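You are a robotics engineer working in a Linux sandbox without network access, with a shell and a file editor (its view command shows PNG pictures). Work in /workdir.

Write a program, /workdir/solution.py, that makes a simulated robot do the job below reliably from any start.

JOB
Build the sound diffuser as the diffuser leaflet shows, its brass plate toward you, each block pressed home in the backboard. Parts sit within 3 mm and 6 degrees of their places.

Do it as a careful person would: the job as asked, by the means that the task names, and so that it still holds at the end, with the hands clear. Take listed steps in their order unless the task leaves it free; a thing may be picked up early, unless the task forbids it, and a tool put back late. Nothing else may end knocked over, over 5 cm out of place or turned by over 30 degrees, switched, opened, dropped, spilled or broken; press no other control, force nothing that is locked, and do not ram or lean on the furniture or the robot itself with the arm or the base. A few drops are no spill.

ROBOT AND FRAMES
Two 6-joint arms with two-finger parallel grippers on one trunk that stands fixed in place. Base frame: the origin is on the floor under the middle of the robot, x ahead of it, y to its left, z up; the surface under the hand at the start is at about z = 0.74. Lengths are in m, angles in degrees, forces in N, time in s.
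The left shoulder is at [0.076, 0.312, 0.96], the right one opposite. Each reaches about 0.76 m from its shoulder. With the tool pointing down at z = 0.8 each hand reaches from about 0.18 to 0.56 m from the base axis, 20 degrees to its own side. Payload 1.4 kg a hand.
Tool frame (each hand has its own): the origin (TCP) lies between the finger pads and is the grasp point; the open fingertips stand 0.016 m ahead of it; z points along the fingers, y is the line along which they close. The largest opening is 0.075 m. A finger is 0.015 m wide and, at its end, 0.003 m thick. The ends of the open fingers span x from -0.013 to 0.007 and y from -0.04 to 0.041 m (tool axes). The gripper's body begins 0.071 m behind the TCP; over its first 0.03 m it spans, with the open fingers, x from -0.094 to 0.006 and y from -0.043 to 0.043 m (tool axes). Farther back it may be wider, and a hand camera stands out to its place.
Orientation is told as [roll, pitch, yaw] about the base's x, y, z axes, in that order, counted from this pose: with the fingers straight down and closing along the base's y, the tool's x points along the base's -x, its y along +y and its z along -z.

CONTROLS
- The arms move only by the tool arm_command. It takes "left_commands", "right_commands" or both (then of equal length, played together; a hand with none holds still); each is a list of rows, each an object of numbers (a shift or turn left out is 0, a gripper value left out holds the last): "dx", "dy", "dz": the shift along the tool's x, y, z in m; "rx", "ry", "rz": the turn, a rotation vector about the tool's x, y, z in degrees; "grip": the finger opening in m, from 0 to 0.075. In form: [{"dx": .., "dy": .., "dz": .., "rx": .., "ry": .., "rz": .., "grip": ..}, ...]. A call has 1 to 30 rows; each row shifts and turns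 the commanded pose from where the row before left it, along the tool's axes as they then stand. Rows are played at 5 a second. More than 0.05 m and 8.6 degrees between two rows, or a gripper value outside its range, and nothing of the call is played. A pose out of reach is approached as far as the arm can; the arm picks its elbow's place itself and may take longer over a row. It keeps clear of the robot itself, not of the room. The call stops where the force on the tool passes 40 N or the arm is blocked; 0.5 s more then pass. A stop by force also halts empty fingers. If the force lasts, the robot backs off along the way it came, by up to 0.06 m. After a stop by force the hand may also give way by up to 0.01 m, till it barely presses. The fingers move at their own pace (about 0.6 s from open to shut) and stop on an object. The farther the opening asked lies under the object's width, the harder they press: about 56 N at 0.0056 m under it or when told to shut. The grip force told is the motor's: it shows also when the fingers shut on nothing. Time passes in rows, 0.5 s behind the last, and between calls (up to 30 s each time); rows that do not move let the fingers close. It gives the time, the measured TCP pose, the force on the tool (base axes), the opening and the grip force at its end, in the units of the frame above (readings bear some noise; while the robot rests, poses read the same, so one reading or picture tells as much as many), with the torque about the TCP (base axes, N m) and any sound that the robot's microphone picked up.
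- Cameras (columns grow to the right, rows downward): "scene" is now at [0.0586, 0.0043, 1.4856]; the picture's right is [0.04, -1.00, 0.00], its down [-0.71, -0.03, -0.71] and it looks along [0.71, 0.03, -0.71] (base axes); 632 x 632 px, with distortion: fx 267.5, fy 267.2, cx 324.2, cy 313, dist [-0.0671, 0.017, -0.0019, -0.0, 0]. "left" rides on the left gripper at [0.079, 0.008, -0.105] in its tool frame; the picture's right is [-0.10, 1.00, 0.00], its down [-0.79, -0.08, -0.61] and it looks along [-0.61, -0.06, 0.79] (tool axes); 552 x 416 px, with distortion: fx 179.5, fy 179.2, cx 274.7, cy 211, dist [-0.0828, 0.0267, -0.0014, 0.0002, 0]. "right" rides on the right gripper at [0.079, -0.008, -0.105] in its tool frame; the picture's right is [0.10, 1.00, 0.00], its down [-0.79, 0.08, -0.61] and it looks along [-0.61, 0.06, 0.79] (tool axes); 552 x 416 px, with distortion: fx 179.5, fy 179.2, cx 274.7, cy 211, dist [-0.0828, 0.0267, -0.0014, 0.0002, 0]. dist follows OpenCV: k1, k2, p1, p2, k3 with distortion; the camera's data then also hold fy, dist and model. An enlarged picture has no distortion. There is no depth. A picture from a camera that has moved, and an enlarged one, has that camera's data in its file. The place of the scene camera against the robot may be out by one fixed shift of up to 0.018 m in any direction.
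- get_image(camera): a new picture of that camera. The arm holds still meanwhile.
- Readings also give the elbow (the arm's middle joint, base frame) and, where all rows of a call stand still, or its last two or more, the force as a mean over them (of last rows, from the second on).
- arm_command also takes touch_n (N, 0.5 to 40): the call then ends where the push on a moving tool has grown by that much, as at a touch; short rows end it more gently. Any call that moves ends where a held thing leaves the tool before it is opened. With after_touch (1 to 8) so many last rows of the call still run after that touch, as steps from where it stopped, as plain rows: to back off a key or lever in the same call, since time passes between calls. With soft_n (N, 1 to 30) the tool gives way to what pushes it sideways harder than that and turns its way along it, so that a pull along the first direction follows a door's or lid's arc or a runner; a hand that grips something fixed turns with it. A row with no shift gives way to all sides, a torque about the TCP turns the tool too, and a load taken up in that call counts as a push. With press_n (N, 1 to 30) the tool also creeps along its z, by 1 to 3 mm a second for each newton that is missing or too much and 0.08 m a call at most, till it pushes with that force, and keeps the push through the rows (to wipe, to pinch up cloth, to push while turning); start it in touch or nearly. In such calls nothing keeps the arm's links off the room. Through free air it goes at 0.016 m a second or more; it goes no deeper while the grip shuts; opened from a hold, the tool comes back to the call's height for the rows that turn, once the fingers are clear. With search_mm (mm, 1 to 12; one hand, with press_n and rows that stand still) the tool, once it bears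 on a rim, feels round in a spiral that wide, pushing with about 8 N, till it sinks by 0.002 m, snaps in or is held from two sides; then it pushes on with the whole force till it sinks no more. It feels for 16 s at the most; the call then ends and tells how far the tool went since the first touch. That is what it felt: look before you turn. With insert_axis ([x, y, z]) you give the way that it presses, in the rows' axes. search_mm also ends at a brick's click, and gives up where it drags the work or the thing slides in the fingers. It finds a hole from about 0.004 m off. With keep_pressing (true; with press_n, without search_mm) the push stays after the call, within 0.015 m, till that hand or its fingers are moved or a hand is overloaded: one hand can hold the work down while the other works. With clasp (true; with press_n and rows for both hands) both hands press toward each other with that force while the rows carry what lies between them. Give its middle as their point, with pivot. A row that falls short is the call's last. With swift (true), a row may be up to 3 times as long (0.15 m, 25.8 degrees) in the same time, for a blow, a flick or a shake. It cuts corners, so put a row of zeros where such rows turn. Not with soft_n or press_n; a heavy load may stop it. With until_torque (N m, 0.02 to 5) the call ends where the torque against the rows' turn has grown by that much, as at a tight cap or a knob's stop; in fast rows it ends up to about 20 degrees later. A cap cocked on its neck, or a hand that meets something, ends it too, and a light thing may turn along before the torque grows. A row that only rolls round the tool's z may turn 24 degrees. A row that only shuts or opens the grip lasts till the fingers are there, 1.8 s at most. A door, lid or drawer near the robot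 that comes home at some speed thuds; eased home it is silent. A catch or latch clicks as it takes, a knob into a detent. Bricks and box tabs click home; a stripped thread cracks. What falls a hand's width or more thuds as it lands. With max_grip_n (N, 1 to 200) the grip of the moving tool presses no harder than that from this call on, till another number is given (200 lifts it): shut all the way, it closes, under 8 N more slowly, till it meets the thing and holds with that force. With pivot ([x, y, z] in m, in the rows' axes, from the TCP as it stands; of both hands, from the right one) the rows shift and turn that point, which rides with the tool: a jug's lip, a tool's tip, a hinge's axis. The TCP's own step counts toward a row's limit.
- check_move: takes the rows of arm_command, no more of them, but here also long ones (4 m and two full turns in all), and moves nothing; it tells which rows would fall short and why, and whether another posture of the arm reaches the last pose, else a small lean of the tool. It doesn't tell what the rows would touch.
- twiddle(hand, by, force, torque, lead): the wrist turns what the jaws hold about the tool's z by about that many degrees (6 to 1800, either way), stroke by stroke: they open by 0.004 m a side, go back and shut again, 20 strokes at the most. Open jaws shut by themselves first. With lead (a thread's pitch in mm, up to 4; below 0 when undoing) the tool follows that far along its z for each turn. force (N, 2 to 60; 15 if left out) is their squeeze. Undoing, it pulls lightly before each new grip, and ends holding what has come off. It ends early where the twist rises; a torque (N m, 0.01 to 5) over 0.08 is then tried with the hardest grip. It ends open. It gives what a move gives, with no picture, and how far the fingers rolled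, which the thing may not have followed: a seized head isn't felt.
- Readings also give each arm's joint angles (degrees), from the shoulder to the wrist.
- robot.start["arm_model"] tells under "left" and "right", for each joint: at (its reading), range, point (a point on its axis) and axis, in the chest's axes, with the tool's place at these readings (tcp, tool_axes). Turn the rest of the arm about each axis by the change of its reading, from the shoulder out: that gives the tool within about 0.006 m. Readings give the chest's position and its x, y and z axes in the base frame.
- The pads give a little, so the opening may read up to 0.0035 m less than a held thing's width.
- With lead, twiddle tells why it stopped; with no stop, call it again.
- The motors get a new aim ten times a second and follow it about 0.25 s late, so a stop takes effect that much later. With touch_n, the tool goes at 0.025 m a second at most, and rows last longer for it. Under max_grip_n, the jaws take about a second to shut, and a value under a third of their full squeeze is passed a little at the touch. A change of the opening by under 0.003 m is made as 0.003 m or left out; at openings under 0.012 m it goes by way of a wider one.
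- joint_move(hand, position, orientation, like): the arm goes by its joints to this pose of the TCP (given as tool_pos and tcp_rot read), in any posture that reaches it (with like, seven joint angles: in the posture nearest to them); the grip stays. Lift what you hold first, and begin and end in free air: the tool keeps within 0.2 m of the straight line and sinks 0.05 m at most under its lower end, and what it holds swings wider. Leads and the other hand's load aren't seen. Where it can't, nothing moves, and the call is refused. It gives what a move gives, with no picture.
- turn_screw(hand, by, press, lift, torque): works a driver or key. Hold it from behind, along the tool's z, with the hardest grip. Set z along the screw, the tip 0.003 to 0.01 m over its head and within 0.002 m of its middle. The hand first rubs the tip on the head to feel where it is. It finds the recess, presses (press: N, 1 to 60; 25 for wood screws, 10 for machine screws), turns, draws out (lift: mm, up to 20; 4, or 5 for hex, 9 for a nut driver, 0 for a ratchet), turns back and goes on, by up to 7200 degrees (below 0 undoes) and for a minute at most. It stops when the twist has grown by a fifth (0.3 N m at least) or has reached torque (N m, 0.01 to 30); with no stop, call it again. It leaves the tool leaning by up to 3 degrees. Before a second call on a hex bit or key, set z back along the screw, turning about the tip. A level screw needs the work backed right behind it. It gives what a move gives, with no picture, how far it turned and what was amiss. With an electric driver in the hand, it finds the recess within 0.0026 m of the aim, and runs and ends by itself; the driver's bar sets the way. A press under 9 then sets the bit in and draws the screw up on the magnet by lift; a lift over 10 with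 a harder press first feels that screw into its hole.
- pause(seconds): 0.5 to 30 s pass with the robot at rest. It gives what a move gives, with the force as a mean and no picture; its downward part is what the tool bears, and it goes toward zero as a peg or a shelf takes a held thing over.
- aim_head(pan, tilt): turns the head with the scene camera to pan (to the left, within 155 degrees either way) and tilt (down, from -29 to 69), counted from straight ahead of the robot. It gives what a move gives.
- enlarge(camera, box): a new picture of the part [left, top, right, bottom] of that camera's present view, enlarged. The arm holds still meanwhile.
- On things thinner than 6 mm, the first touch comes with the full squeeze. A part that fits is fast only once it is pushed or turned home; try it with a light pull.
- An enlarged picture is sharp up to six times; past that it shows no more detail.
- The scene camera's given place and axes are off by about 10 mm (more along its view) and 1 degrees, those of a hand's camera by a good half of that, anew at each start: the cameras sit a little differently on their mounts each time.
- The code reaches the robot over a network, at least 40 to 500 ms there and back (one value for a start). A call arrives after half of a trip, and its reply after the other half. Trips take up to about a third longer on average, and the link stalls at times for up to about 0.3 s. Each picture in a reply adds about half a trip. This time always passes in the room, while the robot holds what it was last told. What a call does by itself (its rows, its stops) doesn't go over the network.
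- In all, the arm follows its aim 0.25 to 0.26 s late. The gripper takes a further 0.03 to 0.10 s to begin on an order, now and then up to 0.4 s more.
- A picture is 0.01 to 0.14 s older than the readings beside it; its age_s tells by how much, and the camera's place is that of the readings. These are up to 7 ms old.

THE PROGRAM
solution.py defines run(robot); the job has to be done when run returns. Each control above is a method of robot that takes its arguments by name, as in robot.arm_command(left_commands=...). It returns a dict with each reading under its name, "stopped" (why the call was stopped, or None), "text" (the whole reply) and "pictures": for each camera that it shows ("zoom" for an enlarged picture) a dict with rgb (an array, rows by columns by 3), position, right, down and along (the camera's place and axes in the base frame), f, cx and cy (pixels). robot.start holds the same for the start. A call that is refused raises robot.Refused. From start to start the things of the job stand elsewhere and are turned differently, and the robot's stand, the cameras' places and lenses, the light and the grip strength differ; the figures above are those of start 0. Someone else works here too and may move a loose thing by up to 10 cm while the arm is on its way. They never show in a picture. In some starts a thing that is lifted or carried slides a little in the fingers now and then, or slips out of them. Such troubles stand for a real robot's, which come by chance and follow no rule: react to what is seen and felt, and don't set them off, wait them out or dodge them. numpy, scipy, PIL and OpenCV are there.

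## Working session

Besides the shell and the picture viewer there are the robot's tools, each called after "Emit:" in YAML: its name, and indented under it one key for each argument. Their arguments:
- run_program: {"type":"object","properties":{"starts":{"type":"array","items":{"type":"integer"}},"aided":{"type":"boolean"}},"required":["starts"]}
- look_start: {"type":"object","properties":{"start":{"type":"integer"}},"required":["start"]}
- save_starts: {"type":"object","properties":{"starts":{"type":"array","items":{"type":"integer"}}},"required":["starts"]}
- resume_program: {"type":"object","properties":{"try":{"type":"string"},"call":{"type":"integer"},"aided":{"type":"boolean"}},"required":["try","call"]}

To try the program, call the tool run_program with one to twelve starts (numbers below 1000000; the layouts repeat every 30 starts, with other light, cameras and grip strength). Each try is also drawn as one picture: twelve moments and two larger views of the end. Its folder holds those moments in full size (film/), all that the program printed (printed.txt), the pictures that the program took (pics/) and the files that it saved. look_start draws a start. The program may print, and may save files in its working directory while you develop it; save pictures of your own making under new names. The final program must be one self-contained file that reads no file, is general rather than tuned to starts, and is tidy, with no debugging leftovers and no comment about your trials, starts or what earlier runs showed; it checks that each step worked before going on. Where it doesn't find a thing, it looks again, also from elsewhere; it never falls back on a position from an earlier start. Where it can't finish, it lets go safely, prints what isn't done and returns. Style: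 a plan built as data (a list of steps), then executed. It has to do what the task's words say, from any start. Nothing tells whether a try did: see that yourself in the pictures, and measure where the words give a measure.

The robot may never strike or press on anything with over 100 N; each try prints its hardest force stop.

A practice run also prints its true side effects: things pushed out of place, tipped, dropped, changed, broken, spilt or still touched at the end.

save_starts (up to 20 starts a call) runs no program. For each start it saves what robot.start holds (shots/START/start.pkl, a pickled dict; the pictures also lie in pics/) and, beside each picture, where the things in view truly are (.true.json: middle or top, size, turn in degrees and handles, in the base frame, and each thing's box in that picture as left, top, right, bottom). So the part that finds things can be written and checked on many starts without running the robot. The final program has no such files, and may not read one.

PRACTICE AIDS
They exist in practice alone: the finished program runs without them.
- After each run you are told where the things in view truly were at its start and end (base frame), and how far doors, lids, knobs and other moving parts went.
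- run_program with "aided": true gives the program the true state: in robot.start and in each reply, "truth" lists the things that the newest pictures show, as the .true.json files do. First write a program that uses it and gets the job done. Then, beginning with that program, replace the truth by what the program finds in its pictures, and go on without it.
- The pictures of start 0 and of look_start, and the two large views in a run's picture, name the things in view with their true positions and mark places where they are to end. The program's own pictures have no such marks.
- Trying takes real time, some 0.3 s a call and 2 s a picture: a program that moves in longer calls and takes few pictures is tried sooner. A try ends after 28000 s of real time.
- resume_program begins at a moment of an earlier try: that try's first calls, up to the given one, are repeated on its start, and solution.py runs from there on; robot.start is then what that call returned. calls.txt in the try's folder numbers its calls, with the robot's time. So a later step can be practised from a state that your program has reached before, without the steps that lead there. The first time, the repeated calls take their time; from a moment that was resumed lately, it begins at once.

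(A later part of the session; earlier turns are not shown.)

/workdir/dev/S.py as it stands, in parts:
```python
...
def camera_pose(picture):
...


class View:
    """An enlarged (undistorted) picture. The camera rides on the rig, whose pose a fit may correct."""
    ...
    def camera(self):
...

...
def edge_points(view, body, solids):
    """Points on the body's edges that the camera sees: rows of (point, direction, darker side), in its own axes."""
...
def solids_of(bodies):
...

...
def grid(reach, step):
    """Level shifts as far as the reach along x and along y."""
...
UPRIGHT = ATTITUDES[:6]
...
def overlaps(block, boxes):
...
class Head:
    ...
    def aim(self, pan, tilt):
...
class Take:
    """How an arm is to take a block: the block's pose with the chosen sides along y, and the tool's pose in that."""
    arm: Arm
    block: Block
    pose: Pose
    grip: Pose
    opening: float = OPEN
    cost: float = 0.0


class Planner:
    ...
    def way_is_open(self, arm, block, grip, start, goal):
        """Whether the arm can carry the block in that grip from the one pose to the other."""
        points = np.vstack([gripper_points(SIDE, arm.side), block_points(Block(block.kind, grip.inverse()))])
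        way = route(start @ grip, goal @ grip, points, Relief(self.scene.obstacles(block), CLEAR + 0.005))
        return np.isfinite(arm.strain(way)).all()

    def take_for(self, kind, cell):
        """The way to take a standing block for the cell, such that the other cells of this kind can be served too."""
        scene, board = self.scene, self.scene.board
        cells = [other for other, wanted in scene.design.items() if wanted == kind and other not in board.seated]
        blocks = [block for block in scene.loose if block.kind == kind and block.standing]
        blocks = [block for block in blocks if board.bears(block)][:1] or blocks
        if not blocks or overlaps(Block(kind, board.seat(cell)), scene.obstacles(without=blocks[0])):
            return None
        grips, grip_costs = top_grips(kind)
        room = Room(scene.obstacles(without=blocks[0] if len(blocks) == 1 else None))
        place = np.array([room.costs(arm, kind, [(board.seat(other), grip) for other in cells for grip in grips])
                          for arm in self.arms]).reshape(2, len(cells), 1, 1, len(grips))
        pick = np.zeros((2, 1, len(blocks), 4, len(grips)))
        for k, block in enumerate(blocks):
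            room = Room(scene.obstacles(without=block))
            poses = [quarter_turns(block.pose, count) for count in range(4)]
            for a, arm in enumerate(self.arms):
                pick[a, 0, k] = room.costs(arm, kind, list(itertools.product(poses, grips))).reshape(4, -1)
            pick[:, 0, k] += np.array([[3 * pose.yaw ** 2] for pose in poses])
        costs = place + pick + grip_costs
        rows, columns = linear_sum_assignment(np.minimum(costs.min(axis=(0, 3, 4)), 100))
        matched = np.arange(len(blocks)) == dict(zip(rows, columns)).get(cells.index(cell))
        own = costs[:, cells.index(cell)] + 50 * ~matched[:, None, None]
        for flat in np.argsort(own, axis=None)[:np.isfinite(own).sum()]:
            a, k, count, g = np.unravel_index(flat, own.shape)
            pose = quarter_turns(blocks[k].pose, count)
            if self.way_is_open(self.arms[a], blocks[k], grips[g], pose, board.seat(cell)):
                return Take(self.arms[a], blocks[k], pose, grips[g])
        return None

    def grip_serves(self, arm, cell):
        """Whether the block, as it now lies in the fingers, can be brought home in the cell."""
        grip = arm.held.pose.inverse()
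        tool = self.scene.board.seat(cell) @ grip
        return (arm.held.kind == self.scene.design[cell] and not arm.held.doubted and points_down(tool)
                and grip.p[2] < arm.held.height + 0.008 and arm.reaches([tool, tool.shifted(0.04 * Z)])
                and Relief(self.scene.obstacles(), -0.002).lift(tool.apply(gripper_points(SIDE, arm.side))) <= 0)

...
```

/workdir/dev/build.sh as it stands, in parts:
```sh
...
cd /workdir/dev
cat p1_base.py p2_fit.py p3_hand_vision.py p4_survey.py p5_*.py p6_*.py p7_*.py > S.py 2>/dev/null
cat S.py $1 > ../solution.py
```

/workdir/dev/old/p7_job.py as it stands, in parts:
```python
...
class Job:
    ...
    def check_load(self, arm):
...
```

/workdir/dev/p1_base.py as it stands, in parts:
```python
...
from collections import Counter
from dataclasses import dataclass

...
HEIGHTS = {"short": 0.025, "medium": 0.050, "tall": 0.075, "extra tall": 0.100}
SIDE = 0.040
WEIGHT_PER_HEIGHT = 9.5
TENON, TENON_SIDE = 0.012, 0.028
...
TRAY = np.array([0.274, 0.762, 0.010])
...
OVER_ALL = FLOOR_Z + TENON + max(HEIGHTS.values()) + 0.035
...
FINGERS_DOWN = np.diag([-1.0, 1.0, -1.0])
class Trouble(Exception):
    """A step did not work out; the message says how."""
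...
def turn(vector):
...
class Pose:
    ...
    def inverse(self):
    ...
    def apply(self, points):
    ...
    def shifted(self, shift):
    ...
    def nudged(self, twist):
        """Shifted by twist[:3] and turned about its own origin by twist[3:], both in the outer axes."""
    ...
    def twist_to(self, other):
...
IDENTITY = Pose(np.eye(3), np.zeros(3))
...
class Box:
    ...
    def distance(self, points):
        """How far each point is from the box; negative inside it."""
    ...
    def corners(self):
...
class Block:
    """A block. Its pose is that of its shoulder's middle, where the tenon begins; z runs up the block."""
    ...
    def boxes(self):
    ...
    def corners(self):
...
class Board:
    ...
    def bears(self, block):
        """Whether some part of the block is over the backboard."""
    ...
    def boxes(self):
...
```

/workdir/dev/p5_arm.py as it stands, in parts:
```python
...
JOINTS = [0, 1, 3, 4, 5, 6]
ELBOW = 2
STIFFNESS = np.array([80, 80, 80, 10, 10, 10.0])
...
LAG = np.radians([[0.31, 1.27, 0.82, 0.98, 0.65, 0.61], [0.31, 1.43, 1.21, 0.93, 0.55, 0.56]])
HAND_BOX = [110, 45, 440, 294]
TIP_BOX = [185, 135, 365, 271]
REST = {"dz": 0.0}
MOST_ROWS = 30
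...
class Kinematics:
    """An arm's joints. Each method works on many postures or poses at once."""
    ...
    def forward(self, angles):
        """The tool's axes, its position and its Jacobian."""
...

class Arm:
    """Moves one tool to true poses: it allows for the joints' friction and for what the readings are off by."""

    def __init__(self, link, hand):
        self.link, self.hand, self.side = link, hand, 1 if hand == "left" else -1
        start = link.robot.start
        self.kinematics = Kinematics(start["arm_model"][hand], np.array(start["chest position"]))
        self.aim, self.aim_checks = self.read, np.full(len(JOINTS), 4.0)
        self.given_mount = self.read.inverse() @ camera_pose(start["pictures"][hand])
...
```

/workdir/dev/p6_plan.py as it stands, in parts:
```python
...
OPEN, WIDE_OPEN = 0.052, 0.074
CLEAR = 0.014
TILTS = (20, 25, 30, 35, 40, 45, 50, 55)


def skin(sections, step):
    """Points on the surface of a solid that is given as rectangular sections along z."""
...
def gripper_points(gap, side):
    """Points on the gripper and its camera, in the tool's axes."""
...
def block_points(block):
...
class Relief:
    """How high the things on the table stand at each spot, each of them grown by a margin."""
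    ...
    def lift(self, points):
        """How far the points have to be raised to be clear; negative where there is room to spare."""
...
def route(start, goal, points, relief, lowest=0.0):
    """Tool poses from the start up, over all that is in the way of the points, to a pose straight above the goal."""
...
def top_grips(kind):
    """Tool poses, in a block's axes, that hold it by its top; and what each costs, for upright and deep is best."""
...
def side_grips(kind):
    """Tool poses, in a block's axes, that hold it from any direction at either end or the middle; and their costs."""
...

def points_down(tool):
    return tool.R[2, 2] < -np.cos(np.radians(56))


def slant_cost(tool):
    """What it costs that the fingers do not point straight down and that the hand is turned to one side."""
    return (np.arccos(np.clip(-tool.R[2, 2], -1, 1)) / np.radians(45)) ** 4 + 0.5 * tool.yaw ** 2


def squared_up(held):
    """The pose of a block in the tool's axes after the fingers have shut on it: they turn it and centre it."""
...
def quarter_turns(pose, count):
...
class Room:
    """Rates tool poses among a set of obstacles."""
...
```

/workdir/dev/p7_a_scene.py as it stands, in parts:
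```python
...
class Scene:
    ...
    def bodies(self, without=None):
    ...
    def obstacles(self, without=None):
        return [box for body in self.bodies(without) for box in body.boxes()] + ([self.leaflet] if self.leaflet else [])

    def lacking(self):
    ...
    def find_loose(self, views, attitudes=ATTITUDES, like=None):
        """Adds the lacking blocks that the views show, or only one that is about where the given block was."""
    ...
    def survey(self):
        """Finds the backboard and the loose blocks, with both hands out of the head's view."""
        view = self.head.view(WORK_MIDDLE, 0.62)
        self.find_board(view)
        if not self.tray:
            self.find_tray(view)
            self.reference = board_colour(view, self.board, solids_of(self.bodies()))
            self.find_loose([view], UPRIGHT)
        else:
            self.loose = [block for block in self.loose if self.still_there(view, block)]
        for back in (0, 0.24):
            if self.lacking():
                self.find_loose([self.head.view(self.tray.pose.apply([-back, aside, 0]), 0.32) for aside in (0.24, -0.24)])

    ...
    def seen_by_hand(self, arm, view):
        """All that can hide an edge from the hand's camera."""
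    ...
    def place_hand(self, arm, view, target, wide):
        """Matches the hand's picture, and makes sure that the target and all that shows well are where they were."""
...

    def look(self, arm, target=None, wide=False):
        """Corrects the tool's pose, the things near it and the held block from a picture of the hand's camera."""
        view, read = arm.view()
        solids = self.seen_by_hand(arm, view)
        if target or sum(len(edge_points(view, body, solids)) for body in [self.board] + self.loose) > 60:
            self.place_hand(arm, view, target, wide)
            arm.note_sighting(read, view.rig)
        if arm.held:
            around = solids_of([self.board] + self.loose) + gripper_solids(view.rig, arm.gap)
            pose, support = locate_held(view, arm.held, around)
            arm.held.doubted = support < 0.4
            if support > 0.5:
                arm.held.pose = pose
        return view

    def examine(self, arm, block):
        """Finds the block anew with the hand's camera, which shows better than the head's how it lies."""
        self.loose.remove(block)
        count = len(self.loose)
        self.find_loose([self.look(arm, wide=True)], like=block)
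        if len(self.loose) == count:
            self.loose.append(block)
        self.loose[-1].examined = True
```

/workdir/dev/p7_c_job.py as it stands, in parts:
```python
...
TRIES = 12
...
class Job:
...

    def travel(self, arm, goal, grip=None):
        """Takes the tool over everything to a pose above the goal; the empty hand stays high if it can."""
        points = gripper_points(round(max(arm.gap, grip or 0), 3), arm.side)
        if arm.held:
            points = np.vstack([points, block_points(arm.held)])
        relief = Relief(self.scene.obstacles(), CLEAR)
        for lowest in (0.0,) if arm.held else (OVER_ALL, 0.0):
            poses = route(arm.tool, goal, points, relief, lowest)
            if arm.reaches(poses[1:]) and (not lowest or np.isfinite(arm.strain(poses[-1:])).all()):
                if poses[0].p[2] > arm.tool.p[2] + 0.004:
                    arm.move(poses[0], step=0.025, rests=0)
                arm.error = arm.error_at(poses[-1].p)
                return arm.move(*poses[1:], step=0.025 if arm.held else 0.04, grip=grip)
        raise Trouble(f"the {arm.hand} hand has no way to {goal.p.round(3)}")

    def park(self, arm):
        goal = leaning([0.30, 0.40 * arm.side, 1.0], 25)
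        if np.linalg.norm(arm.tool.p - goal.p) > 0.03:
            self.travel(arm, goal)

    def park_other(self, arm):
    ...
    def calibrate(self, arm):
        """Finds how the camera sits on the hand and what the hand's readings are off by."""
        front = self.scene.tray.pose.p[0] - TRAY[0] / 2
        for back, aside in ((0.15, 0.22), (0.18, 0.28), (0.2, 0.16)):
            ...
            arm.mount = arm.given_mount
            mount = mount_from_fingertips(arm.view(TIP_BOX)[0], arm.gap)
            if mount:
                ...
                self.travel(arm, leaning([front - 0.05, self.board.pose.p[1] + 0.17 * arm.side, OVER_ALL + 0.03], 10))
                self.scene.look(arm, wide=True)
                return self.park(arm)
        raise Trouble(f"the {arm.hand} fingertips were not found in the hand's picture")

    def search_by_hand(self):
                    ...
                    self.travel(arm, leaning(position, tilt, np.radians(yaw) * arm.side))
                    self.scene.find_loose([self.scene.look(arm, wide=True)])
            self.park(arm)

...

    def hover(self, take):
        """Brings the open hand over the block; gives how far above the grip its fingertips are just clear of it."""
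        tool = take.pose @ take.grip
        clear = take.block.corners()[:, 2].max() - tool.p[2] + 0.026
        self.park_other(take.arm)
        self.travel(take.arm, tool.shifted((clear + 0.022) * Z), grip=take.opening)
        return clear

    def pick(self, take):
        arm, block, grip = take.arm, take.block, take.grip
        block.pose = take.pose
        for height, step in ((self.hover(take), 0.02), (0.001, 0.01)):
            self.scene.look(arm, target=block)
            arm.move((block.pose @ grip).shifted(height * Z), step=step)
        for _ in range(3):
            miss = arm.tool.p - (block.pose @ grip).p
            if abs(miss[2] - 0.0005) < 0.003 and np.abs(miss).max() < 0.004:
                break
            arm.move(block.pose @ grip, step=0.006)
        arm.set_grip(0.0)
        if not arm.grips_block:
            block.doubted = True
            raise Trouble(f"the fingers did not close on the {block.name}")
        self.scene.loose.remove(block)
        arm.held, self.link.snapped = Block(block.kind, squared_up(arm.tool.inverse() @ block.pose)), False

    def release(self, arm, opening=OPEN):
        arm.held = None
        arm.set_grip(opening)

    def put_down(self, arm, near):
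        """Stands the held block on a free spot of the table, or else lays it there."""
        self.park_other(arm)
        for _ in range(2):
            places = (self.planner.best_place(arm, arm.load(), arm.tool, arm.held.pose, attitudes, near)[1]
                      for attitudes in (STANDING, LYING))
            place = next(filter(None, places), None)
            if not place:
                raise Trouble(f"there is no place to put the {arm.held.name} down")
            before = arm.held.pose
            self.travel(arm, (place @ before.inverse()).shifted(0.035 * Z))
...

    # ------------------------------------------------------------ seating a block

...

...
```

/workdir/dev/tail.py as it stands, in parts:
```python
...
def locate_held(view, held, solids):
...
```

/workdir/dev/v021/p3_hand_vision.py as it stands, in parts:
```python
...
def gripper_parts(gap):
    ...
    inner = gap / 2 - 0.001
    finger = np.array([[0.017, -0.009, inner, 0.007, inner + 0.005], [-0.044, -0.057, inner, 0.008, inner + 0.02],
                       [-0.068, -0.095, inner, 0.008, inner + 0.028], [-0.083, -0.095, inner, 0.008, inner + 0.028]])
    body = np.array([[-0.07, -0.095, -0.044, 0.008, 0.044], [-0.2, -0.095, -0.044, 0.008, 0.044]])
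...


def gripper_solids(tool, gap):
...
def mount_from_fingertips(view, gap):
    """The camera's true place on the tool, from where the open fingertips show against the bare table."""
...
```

View /workdir/pics/m.png

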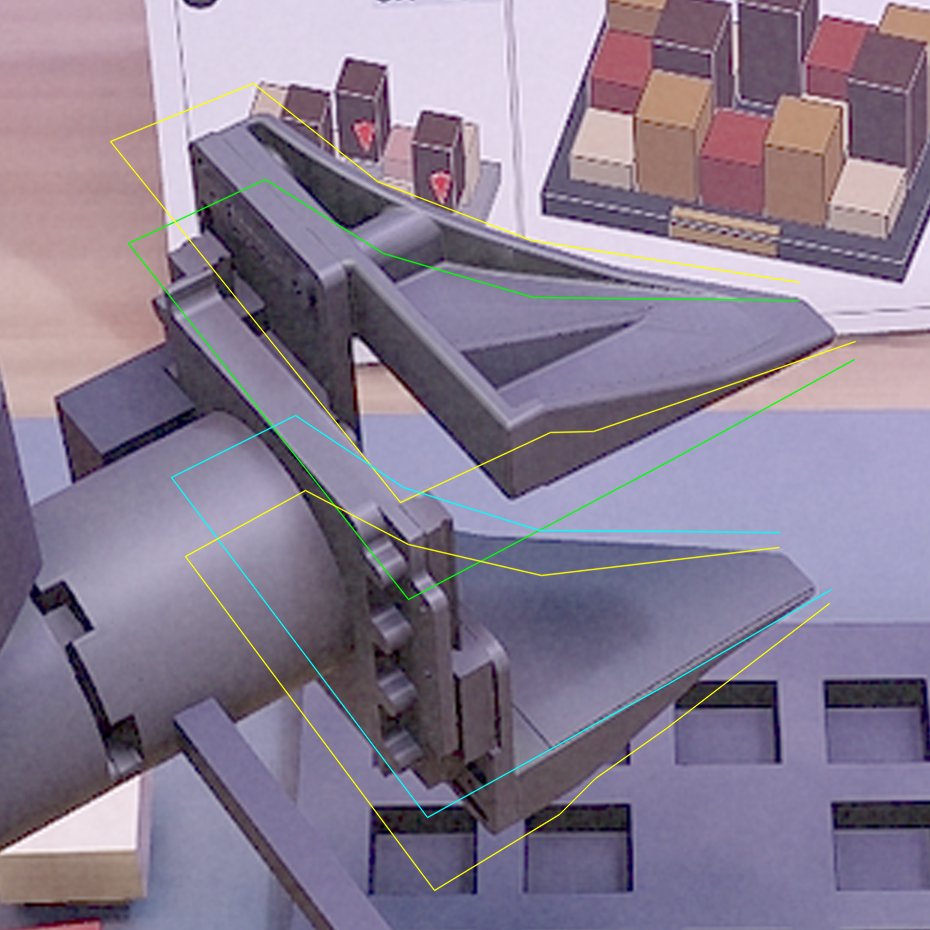

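```bash
cd /workdir/dev; mkdir -p old/ctx6a; cp p*.py tail.py old/ctx6a/; python3 - <<'EOF'
def sub(path, old, new, count=1):
    s = open(path).read()
    assert s.count(old) >= 1, (path, old)
    open(path, 'w').write(s.replace(old, new, count))

sub('p3_hand_vision.py', '''    finger = np.array([[0.017, -0.009, inner, 0.007, inner + 0.005], [-0.044, -0.057, inner, 0.008, inner + 0.02],
                       [-0.068, -0.095, inner, 0.008, inner + 0.028], [-0.083, -0.095, inner, 0.008, inner + 0.028]])''',
'''    finger = np.array([[0.017, -0.010, inner, 0.007, inner + 0.005], [-0.044, -0.080, inner, 0.008, inner + 0.02],
                       [-0.052, -0.096, inner, 0.008, inner + 0.026], [-0.083, -0.096, inner, 0.008, inner + 0.028]])''')

s = open('p5_arm.py').read()
a = s.index('class Arm:')
s = s[:a] + '''class Calibration:
    """What an arm's readings are off by: an offset of each joint, and a twist against the head camera's places."""

    SPREADS = np.r_[np.radians([0.8, 0.8, 0.8, 3, 2.5, 2.5]), 0.012, 0.01, 0.003, np.radians([0.1, 0.1, 0.4])]
    NOISE = np.r_[0.002, 0.002, 0.002, np.radians([0.4, 0.4, 0.4])]

    def __init__(self, kinematics):
        self.kinematics, self.twist, self.doubt = copy.copy(kinematics), np.zeros(6), np.diag(self.SPREADS ** 2)

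    def learn(self, angles, tool):
        """Takes in that the tool was seen at this pose with the joints read at these angles, unless that is absurd."""
        slope = np.c_[self.kinematics.forward(angles[None])[2][0], np.eye(6)]
        miss = self.kinematics.pose(angles).nudged(self.twist).twist_to(tool)
        weights = np.linalg.inv(slope @ self.doubt @ slope.T + np.diag(self.NOISE ** 2))
        if miss @ weights @ miss < 80:
            gain = self.doubt @ slope.T @ weights
            self.doubt = self.doubt - gain @ slope @ self.doubt + np.diag((0.01 * self.SPREADS) ** 2)
            self.kinematics.rest = self.kinematics.rest - gain[:6] @ miss
            self.twist = self.twist + gain[6:] @ miss

    def postures(self, poses):
        return self.kinematics.inverse([pose.nudged(-self.twist) for pose in poses])


class Arm:
    """Moves one tool to true poses: it allows for the joints' friction and for what the readings are off by."""

    def __init__(self, link, hand):
        self.link, self.hand, self.side = link, hand, 1 if hand == "left" else -1
        start = link.robot.start
        self.kinematics = Kinematics(start["arm_model"][hand], np.array(start["chest position"]))
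        self.calibration = Calibration(self.kinematics)
        self.angles, self.error = self.angles_at(self.read), np.zeros(6)
        self.aim, self.aim_checks = self.read, np.full(len(JOINTS), 4.0)
        self.given_mount = self.read.inverse() @ camera_pose(start["pictures"][hand])
        self.mount = self.given_mount
        self.held = None
        self.free = True

    def reading(self, name):
        return np.array(self.link.readings[f"{self.hand}_{name}"], float)

    @property
    def read(self):
        angles = Rotation.from_euler("xyz", self.reading("tcp_rot"), degrees=True)
        return Pose(angles.as_matrix() @ FINGERS_DOWN, self.reading("tool_pos"))

    def angles_at(self, read):
        return self.kinematics.inverse([read], np.radians(self.reading("joint angles"))[JOINTS])[0][0]

    @property
    def tool(self):
        return self.calibration.kinematics.pose(self.angles).nudged(self.error)

    @property
    def gap(self):
        return float(self.reading("finger_gap"))

    @property
    def grips_block(self):
        return abs(self.gap - SIDE) < 0.005 and self.reading("finger_force") > 10

    def load(self, tool=None):
        """The held block where it is, or would be with the tool at that pose."""
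        return Block(self.held.kind, (tool or self.tool) @ self.held.pose)

    def note_sighting(self, tool):
        if self.free:
            self.calibration.learn(self.angles, tool)
        self.error = self.calibration.kinematics.pose(self.angles).twist_to(tool)

    def forget_sighting(self):
        self.error = self.calibration.twist

    def strain(self, poses):
        """How hard each pose is to reach: 0 with the elbow well bent, infinite out of reach."""
        angles, reached = self.calibration.postures(poses)
        room = np.degrees(np.minimum(angles - self.kinematics.limits[:, 0], self.kinematics.limits[:, 1] - angles))
        bend = np.degrees(angles[:, ELBOW])
        return np.where(reached & (room.min(axis=1) > 6) & (bend > 36), (np.maximum(68 - bend, 0) / 16) ** 2, np.inf)

    def reaches(self, poses):
        return self.calibration.postures(poses)[1].all()

    def rows_to(self, angles, step):
        """The rows that take the aim to the pose that belongs to these joint angles."""
        twist = self.aim.twist_to(self.kinematics.pose(angles))
        count = int(max(np.linalg.norm(twist[:3]) / step, np.linalg.norm(twist[3:]) / np.radians(7.0))) + 1
        rows = []
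        for _ in range(count):
            local = np.r_[twist[:3] @ self.aim.R, np.degrees(twist[3:] @ self.aim.R)] / count
            rows.append(dict(zip(("dx", "dy", "dz", "rx", "ry", "rz"), local.tolist())))
            self.aim = self.aim.nudged(twist / count)
        return rows

    def move(self, *poses, step=0.03, rests=1, grip=None, free=True):
        """Goes through the poses in straight lines; each joint is led by its lag and by what the load bends it.

        A move in free air also shows where the motors truly aim; any other may end in touch. One without a rest
        at its end need not quite reach its pose.
        """
        if free and not self.free:
            self.forget_sighting()
        self.free = free
        angles, limits = self.angles, self.kinematics.limits.T + np.radians([[1], [-1]])
        aimed = self.kinematics.inverse([self.aim], angles)[0][0]
        postures, reached = self.calibration.kinematics.inverse([pose.nudged(-self.error) for pose in poses], angles)
        if rests and not reached[-1]:
            raise Trouble(f"the {self.hand} arm does not reach {poses[-1].p.round(3)}")
        weight = WEIGHT_PER_HEIGHT * (self.held.height + TENON / 2) if self.held else 0
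        bends = weight * self.kinematics.forward(postures)[2][:, 2] / STIFFNESS
        rows = []
        for wanted, bend in zip(postures, bends):
            way = wanted - angles
            moving = np.abs(way) > np.radians([0.03, 0.08, 0.08, 0.08, 0.08, 0.15])
            aimed = np.clip(bend + np.where(moving, wanted + np.where(way > 0, LAG[0], -LAG[1]),
                                            angles + 0.6 * (aimed - bend - angles)), *limits)
            rows += self.rows_to(aimed, step)
            angles = wanted
        if grip is not None:
            rows[0]["grip"] = grip
        self.link.play(self, rows + [REST] * rests)
        miss = self.kinematics.pose(wanted).twist_to(self.read)
        if free and (np.linalg.norm(miss[:3]) > 0.02 or np.linalg.norm(miss[3:]) > np.radians(7)):
            self.aim, self.aim_checks = self.kinematics.pose(aimed + self.angles - wanted), np.zeros(len(JOINTS))
            raise Trouble(f"the {self.hand} hand ended far from where it was sent")
        if free and rests:
            self.aim_checks = np.minimum(self.aim_checks + moving, 10)
            trusted = np.radians(0.4 + 2 / np.maximum(self.aim_checks, 1) ** 2)
            miss = np.clip(self.angles - wanted, -trusted, trusted)
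            self.aim = self.kinematics.pose(aimed + moving * miss / (self.aim_checks + 0.2))

    def push(self, point, *forces, step=0.015, rests=1):
        """Bears on what it touches at the point with each force in turn, by aiming the soft joints beyond it."""
        self.free = False
        jacobian = self.kinematics.forward(self.angles[None])[2][0]
        rows = []
        for force in forces:
            bend = jacobian.T @ np.r_[force, np.cross(point - self.tool.p, force)] / STIFFNESS
            lead = LAG.mean(axis=0) * np.tanh(bend / np.radians(0.3)) + (LAG[0] - LAG[1]) / 2
            rows += self.rows_to(self.angles + bend + lead, step)
        self.link.play(self, rows + [REST] * rests, may_stall=True)

    def relax(self):
        self.push(self.tool.p, np.zeros(3), step=0.03, rests=0)

    def set_grip(self, gap):
        self.link.play(self, [{"grip": gap}])

    def view(self, box=HAND_BOX):
        picture = self.link.picture(self.hand, box)
        self.angles = self.angles_at(camera_pose(picture) @ self.given_mount.inverse())
        return View(picture, self.tool, self.mount)


class Link:
    """The robot with its two arms, its newest readings, and whether it has heard a block snap home."""

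    def __init__(self, robot):
        self.robot, self.readings, self.snapped = robot, robot.start, False
        self.arms = [Arm(self, "left"), Arm(self, "right")]

    def call(self, control, **arguments):
        try:
            reply = getattr(self.robot, control)(**arguments)
        except self.robot.Refused as refusal:
            raise Trouble(f"the robot refused {control}: {refusal}") from refusal
        self.snapped |= "snap" in reply["text"]
        return reply

    def picture(self, camera, box):
        return self.call("enlarge", camera=camera, box=box)["pictures"]["zoom"]

    def play(self, arm, rows, may_stall=False):
        """Plays the rows. A stop makes the robot aim both arms at about where they are, a pose out of reach this one."""
        for first in range(0, len(rows), MOST_ROWS):
            self.readings = self.call("arm_command", **{arm.hand + "_commands": rows[first:first + MOST_ROWS]})
            arm.angles = arm.angles_at(arm.read)
            halt = self.readings["stopped"] or "out of reach" in self.readings["text"] and "sent out of reach"
            if halt:
                for each in self.arms if self.readings["stopped"] else [arm]:
                    each.aim = each.read
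                arm.aim_checks = np.zeros(len(JOINTS))
            if arm.held and not arm.grips_block:
                raise Trouble(f"the {arm.held.name} has slipped out of the {arm.hand} hand")
            if halt and may_stall:
                return
            if halt:
                raise Trouble(f"the {arm.hand} arm was {halt.split(';')[0]}")
'''
open('p5_arm.py', 'w').write(s)

sub('p6_plan.py', '''def points_down(tool):
    return tool.R[2, 2] < -np.cos(np.radians(56))


def slant_cost(tool):
    """What it costs that the fingers do not point straight down and that the hand is turned to one side."""
    return (np.arccos(np.clip(-tool.R[2, 2], -1, 1)) / np.radians(45)) ** 4 + 0.5 * tool.yaw ** 2
''', '''def slant(tool):
    """By how many degrees the fingers do not point straight down."""
    return np.degrees(np.arccos(np.clip(-tool.R[2, 2], -1, 1)))


def awkwardness(tool):
    return (slant(tool) / 45) ** 4 + 0.7 * tool.yaw ** 2


def grounded(kind, pose):
    return pose.shifted(-Block(kind, pose).corners()[:, 2].min() * Z)


def ways_to_rest(kind, attitudes):
    """How a block rests on the origin in each attitude, how it may be let go so as to settle like that, and the cost."""
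    most = 0.6 * np.arctan(TENON_SIDE / 2 / (TENON + 0.45 * HEIGHTS[kind]))
    for attitude, share in itertools.product(attitudes, (0, -0.5, 0.5, -1, 1)):
        rest = grounded(kind, Pose(attitude, -attitude[:, 2] * HEIGHTS[kind] / 2))
        yield rest, grounded(kind, Pose(turn(share * most * attitude[:, 1]), np.zeros(3)) @ rest), 3 * share ** 2
''')
sub('p6_plan.py', '''TILTS = (20, 25, 30, 35, 40, 45, 50, 55)
''', '''TILTS = (20, 25, 30, 35, 40, 45, 50, 55)
MOST_SLANT = 56
ROBOT_BODY = Box(IDENTITY, np.array([0, -0.7, 0]), np.array([0.195, 0.7, 0.855]))
''')

sub('p7_a_scene.py', '''        return [box for body in self.bodies(without) for box in body.boxes()] + ([self.leaflet] if self.leaflet else [])
''', '''        fixed = [ROBOT_BODY, self.leaflet] if self.leaflet else [ROBOT_BODY]
        return fixed + [box for body in self.bodies(without) for box in body.boxes()]

    def with_only(self, block):
        """The scene as it would be without the other loose blocks."""
        scene = copy.copy(self)
        scene.loose = [block]
        return scene
''')
sub('p7_a_scene.py', '''            self.find_loose([view], UPRIGHT)
''', '''            self.find_loose([view], UPRIGHT)
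            for block in self.loose:
                block.examined = True
''')
s = open('p7_a_scene.py').read()
a = s.index('    def look(self')
b = s.index('    def examine(')
s = s[:a] + '''    def check_load(self, arm, view):
        """Corrects how the block lies in the fingers."""
        around = solids_of([self.board] + self.loose) + gripper_solids(view.rig, arm.gap)
        pose, support = locate_held(view, arm.held, around)
        arm.held.doubted = support < 0.4
        if support > 0.5:
            arm.held.pose = pose

    def look(self, arm, target=None, wide=False):
        """Corrects the tool's pose, the things near it and the held block from a picture of the hand's camera."""
        view = arm.view()
        solids = self.seen_by_hand(arm, view)
        if target or sum(len(edge_points(view, body, solids)) for body in [self.board] + self.loose) > 60:
            self.place_hand(arm, view, target, wide)
            arm.note_sighting(view.rig)
        if arm.held:
            self.check_load(arm, view)
        return view

''' + s[b:]
s = s.replace('self.find_loose([self.look(arm, wide=True)], like=block)', 'self.find_loose([self.look(arm)], like=block)')
open('p7_a_scene.py', 'w').write(s)
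EOF
cat > p7_b_planner.py <<'EOF'


# ---------------------------------------------------------------- choosing blocks, hands and grips

STANDING = [turn(np.radians(yaw) * Z) for yaw in range(0, 360, 30)]
LYING = [turn(yaw * Z) @ turn(pitch * Y) for yaw in (0, np.pi) for pitch in (-np.pi / 2, np.pi / 2)]
# What it costs to move a block that is in the way, or to lay one down before it can be stood up.
DETOUR = 8.0


@dataclass
class Take:
    """How an arm is to take a block: the block's pose with the chosen sides along y, and the tool's pose in that.

    The block goes to its socket, or else to a free spot on the table about as far to the left as near says.
    """
    arm: Arm
    block: Block
    pose: Pose
    grip: Pose
    cost: float
    opening: float = OPEN
    near: float = None

    @property
    def tool(self):
        return self.pose @ self.grip


@dataclass
class Place:
    """Where a block is to be let go, and how it will then rest."""
    release: Pose
    rest: Pose
    cost: float


def cheapest(options):
    return min(filter(None, options), key=lambda option: option.cost, default=None)


class Planner:
    def __init__(self, scene, failures=None):
        self.scene, self.arms, self.failures = scene, scene.arms, [] if failures is None else failures

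    def alone(self, block):
        return Planner(self.scene.with_only(block), self.failures)

    def failure_cost(self, tool):
        """What it costs that taking a block has failed before with the tool at about this pose."""
        return 10 * sum(np.linalg.norm(failed.twist_to(tool) / np.repeat([0.025, 0.25], 3)) < 1
                        for failed in self.failures)

    def way_is_open(self, arm, block, grip, start, goal):
        """Whether the arm can carry the block in that grip from the one pose to the other."""
        points = np.vstack([gripper_points(SIDE, arm.side), block_points(Block(block.kind, grip.inverse()))])
        way = route(start @ grip, goal @ grip, points, Relief(self.scene.obstacles(block), CLEAR + 0.005))
        return np.isfinite(arm.strain(way)).all()

    # ------------------------------------------------------------ to the socket

    def take_for(self, kind, cell):
        """The way to take a standing block for the cell, such that the other cells of this kind can be served too."""
        scene, board = self.scene, self.scene.board
        cells = [other for other, wanted in scene.design.items() if wanted == kind and other not in board.seated]
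        blocks = [block for block in scene.loose if block.kind == kind and block.standing]
        blocks = [block for block in blocks if board.bears(block)][:1] or blocks
        if not blocks or overlaps(Block(kind, board.seat(cell)), scene.obstacles(without=blocks[0])):
            return None
        grips, grip_costs = top_grips(kind)
        room = Room(scene.obstacles(without=blocks[0] if len(blocks) == 1 else None))
        place = np.array([room.costs(arm, kind, [(board.seat(other), grip) for other in cells for grip in grips])
                          for arm in self.arms]).reshape(2, len(cells), 1, 1, len(grips))
        pick = np.zeros((2, 1, len(blocks), 4, len(grips)))
        for k, block in enumerate(blocks):
            room = Room(scene.obstacles(without=block))
            pairs = list(itertools.product([quarter_turns(block.pose, count) for count in range(4)], grips))
            extra = [4 * pose.yaw ** 2 + self.failure_cost(pose @ grip) for pose, grip in pairs]
            for a, arm in enumerate(self.arms):
                pick[a, 0, k] = (room.costs(arm, kind, pairs) + extra).reshape(4, -1)
        costs = place + pick + grip_costs
        rows, columns = linear_sum_assignment(np.minimum(costs.min(axis=(0, 3, 4)), 100))
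        matched = np.arange(len(blocks)) == dict(zip(rows, columns)).get(cells.index(cell))
        own = costs[:, cells.index(cell)]
        for flat in np.argsort(own + 50 * ~matched[:, None, None], axis=None)[:np.isfinite(own).sum()]:
            a, k, count, g = np.unravel_index(flat, own.shape)
            pose = quarter_turns(blocks[k].pose, count)
            if self.way_is_open(self.arms[a], blocks[k], grips[g], pose, board.seat(cell)):
                return Take(self.arms[a], blocks[k], pose, grips[g], own[a, k, count, g])
        return None

    def grip_serves(self, arm, cell):
        """Whether the block, as it now lies in the fingers, can be brought home in the cell."""
        grip = arm.held.pose.inverse()
        tool = self.scene.board.seat(cell) @ grip
        return (arm.held.kind == self.scene.design[cell] and not arm.held.doubted and slant(tool) < MOST_SLANT + 4
                and grip.p[2] < arm.held.height + 0.008 and arm.reaches([tool, tool.shifted(0.04 * Z)])
                and Relief(self.scene.obstacles(), -0.002).lift(tool.apply(gripper_points(SIDE, arm.side))) <= 0)

    # ------------------------------------------------------------ to the table

    def takes(self, block, near):
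        """The ways to take a block, however it lies.

        Where the hand cannot be turned square to the block, it comes askew and wide open, and shutting turns the block.
        """
        room, others = Room(self.scene.obstacles()), self.scene.obstacles(without=block)
        grips = list(zip(*side_grips(block.kind)))
        for skew, opening, extra in ((0, OPEN + 0.004, 0), (0, WIDE_OPEN, 1.5), (20, WIDE_OPEN, 9), (-20, WIDE_OPEN, 9)):
            options = []
            for count, (grip, cost) in itertools.product(range(4), grips):
                pose = quarter_turns(block.pose, count)
                tool = (pose @ grip).nudged(np.radians([0, 0, 0, 0, 0, skew]))
                if slant(tool) < MOST_SLANT and not (skew and overlaps(Block(block.kind, tool @ grip.inverse()), others)):
                    options.append((pose, pose.inverse() @ tool, cost + extra + awkwardness(tool) + self.failure_cost(tool)))
            for arm in self.arms:
                costs = room.costs(arm, block.kind, [option[:2] for option in options], opening)
                yield from (Take(arm, block, pose, grip, cost + more, opening, near)
                            for (pose, grip, cost), more in zip(options, costs) if np.isfinite(more))

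    def ways_down(self, arm, tool, held, ways):
        """Those of the ways to rest that a block in this hold can be let go in, with all their costs but the spot's."""
        points, grip = gripper_points(OPEN + 0.008, arm.side), held.inverse()
        return [Place(release, rest, cost + awkwardness(there) + 0.5 * np.sum(tool.twist_to(there)[3:] ** 2))
                for rest, release, cost in ways for there in [release @ grip]
                if slant(there) < MOST_SLANT + 20 and there.p[2] + (points @ there.R[2]).min() > 0.003]

    def best_place(self, arm, block, tool, held, ways, near):
        """The best place for a block in that hold among the free spots of the table in front of the tray."""
        others = [box for other in self.scene.loose if other is not block for box in other.boxes()]
        spots = [spot for spot in self.scene.tray.pose.apply(grid((0, 0.5), 0.06) - [TRAY[0] / 2 + 0.06, 0, TRAY[2]])
                 if abs(spot[1]) < 0.47 and all(box.distance(spot + 0.02 * Z) > 0.05 for box in others)]
        places = sorted((Place(way.release.shifted(spot), way.rest.shifted(spot), way.cost + 12 * abs(spot[1] - near))
                         for way in self.ways_down(arm, tool, held, ways) for spot in spots),
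                        key=lambda place: place.cost)[:200]
        costs = Room(self.scene.obstacles(without=block)).costs(
            arm, block.kind, [(place.release, held.inverse()) for place in places], OPEN + 0.008)
        costs += [place.cost for place in places]
        for k in np.argsort(costs)[:min(np.isfinite(costs).sum(), 6)]:
            if self.way_is_open(arm, block, held.inverse(), tool @ held, places[k].release):
                return Place(places[k].release, places[k].rest, costs[k])
        return None

    def place_for(self, arm, near):
        """Where to put the held block: standing if that can be done, else lying, else just as it is held."""
        block, as_held = arm.load(), [attitude @ arm.load().pose.R for attitude in STANDING]
        for attitudes in (STANDING, LYING, as_held):
            place = self.best_place(arm, block, arm.tool, arm.held.pose, ways_to_rest(block.kind, attitudes), near)
            if place:
                return place
        raise Trouble(f"there is no place to put the {block.name} down")

    def take_to_move(self, block, near):
        """The way to take the block so as to stand it up in the open, or to lay it where that can be done next."""
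        takes, best = list(self.takes(block, near)), None
        for attitudes, extra in ((STANDING, 0), (LYING, DETOUR))[:1 if block.standing or block.put_down else 2]:
            ways = list(ways_to_rest(block.kind, attitudes))
            holds = [(take, squared_up(take.grip.inverse())) for take in sorted(takes, key=lambda take: take.cost)[:150]]
            bounds = [take.cost + extra + min([way.cost for way in self.ways_down(take.arm, take.tool, held, ways)],
                                              default=np.inf) for take, held in holds]
            for k in np.argsort(bounds)[:20]:
                take, held = holds[k]
                if bounds[k] + 1 >= (best.cost if best else np.inf):
                    break
                place = self.best_place(take.arm, block, take.tool, held, ways, near)
                best = cheapest([best, place and replace(take, cost=take.cost + extra + place.cost)])
        return best

    # ------------------------------------------------------------ what comes first

    def hindrances(self, take, *poses):
        """The loose blocks that would be in the open hand's way with the taken block at any of the poses."""
        points = np.vstack([(pose @ take.grip).apply(gripper_points(take.opening, take.arm.side)) for pose in poses])
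        return [block for block in self.scene.loose
                if block is not take.block and Relief(block.boxes(), 0.003).lift(points) > 0]

    def take_to_clear(self, block, near=None, depth=2):
        """The way to move the block to the table, by default well out of the way; or first one that hems it in."""
        near = np.copysign(0.45, block.pose.p[1]) if near is None else near
        take = self.take_to_move(block, near)
        free = self.alone(block).take_to_move(block, near) if depth else None
        if free and not (take and take.cost < free.cost + DETOUR):
            first = cheapest(self.take_to_clear(other, None, depth - 1) for other in self.hindrances(free, free.pose))
            return cheapest([take, first])
        return take

    def next_take(self, kind, cell):
        """The block to take next: one for the cell, unless something has to be set right or out of the way first."""
        board, loose = self.scene.board, self.scene.loose
        wanted, seat = [block for block in loose if block.kind == kind], board.seat(cell)
        for block in loose:
            if not block.standing if block in wanted else board.bears(block):
                first = self.take_to_clear(block, seat.p[1] if block in wanted else None)
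                if first:
                    return first
        take, firsts = self.take_for(kind, cell), []
        for block in [take.block] if take else [block for block in wanted if block.standing]:
            free = self.alone(block).take_for(kind, cell)
            if take and not (free and take.cost > free.cost + DETOUR):
                return take
            firsts += [self.take_to_clear(other) for other in self.hindrances(free, free.pose, seat)] if free else []
            firsts += [] if block.put_down else [self.take_to_clear(block, seat.p[1])]
        return cheapest(firsts + [take])
EOF
python3 - <<'EOF'
def sub(path, old, new, count=1):
    s = open(path).read()
    assert s.count(old) >= 1, (path, old)
    open(path, 'w').write(s.replace(old, new, count))
sub('/workdir/dev/p1_base.py','from dataclasses import dataclass','from dataclasses import dataclass, replace')
p='/workdir/dev/p7_c_job.py'
s=open(p).read()
a=s.index('    def travel('); b=s.index('    def park(')
s=s[:a]+'''    def travel(self, arm, goal, grip=None):
        """Takes the tool over everything to a pose above the goal, by the highest of the routes that it reaches."""
        points = gripper_points(round(max(arm.gap, grip or 0), 3), arm.side)
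        if arm.held:
            points = np.vstack([points, block_points(arm.held)])
        relief = Relief(self.scene.obstacles(), CLEAR)
        for lowest, step in ((OVER_ALL, 0.04), (0.0, 0.025))[bool(arm.held):]:
            poses = route(arm.tool, goal, points, relief, lowest)
            if arm.reaches(poses[1:]) and np.isfinite(arm.strain(poses[-1:])).all():
                break
        if not arm.reaches(poses[-1:]):
            raise Trouble(f"the {arm.hand} hand has no way to {goal.p.round(3)}")
        if poses[0].p[2] > arm.tool.p[2] + 0.004:
            arm.move(poses[0], step=0.025, rests=0)
        arm.forget_sighting()
        arm.move(*poses[1:], step=step, grip=grip)

'''+s[b:]
s=s.replace("mount_from_fingertips(arm.view(TIP_BOX)[0], arm.gap)","mount_from_fingertips(arm.view(TIP_BOX), arm.gap)")
s=s.replace("self.scene.look(arm, wide=True)\n                return","self.scene.look(arm, target=self.board, wide=True)\n                return")
s=s.replace("self.scene.find_loose([self.scene.look(arm, wide=True)])","self.scene.find_loose([self.scene.look(arm)])")
a=s.index('    def hover('); b=s.index('    # ------------------------------------------------------------ seating a block')
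s=s[:a]+'''    def hover(self, take):
        """Brings the open hand over the block; gives how far above the grip its fingertips are just clear of it."""
        clear = take.block.corners()[:, 2].max() - take.tool.p[2] + 0.026
        self.park_other(take.arm)
        self.travel(take.arm, take.tool.shifted((clear + 0.022) * Z), grip=take.opening)
        return clear

    def pick(self, take):
        arm, block, grip = take.arm, take.block, take.grip
        block.pose = take.pose
        self.planner.failures.append(take.tool)
        for height, step in ((self.hover(take), 0.02), (0.001, 0.01)):
            self.scene.look(arm, target=block)
            arm.move((block.pose @ grip).shifted(height * Z), step=step)
        for _ in range(3):
            miss = arm.tool.p - (block.pose @ grip).p
            if abs(miss[2] - 0.0005) < 0.003 and np.abs(miss).max() < 0.004:
                break
            arm.move(block.pose @ grip, step=0.006)
        if np.linalg.norm(arm.tool.p - (block.pose @ grip).p) < 0.008:
            arm.set_grip(0.0)
        if not arm.grips_block:
            block.doubted = True
            raise Trouble(f"the fingers did not get hold of the {block.name}")
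        self.planner.failures.pop()
        self.scene.loose.remove(block)
        arm.held, self.link.snapped = Block(block.kind, squared_up(arm.tool.inverse() @ block.pose)), False

    def release(self, arm, opening=OPEN):
        arm.held = None
        arm.set_grip(opening)

    def put_down(self, arm, near):
        """Puts the held block on a free spot of the table. If it has turned in the fingers, the place is chosen anew."""
        self.park_other(arm)
        for _ in range(3):
            place, before = self.planner.place_for(arm, near), arm.held.pose
            self.travel(arm, (place.release @ before.inverse()).shifted(0.025 * Z))
            self.scene.check_load(arm, arm.view())
            if np.all(np.abs(before.twist_to(arm.held.pose)) < np.repeat([0.004, np.radians(3)], 3)):
                break
        tool = place.release @ arm.held.pose.inverse()
        arm.move(tool.shifted(0.01 * Z), step=0.01)
        arm.move(tool.shifted(-0.003 * Z), step=0.004, free=False)
        block = Block(arm.held.kind, place.rest)
        block.put_down = True
        self.scene.loose.append(block)
        self.release(arm, OPEN + 0.008)

    def fetch(self, kind, cell):
        """Gives the arm that holds a block for the cell. First it sets right what has fallen or is in the way."""
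        for arm in self.arms:
            if arm.held and self.planner.grip_serves(arm, cell):
                return arm
            if arm.held:
                self.put_down(arm, self.board.seat(cell).p[1] if arm.held.kind == kind else 0.45 * arm.side)
        for _ in range(2 * TRIES):
            take = self.planner.next_take(kind, cell)
            if not take:
                break
            if not take.block.examined:
                self.hover(take)
                self.scene.examine(take.arm, take.block)
                continue
            self.pick(take)
            if take.near is None:
                return take.arm
            self.put_down(take.arm, take.near)
        raise Trouble(f"no hand can bring a {kind} block to its socket")

'''+s[b:]
open(p,'w').write(s)
sub('/workdir/dev/p7_a_scene.py','''        self.loose[-1].examined = True
''','''        self.loose[-1].examined, self.loose[-1].put_down = True, block.put_down
''')
EOF
./build.sh; python3 -c "import S"
```

```text
(no output)
```

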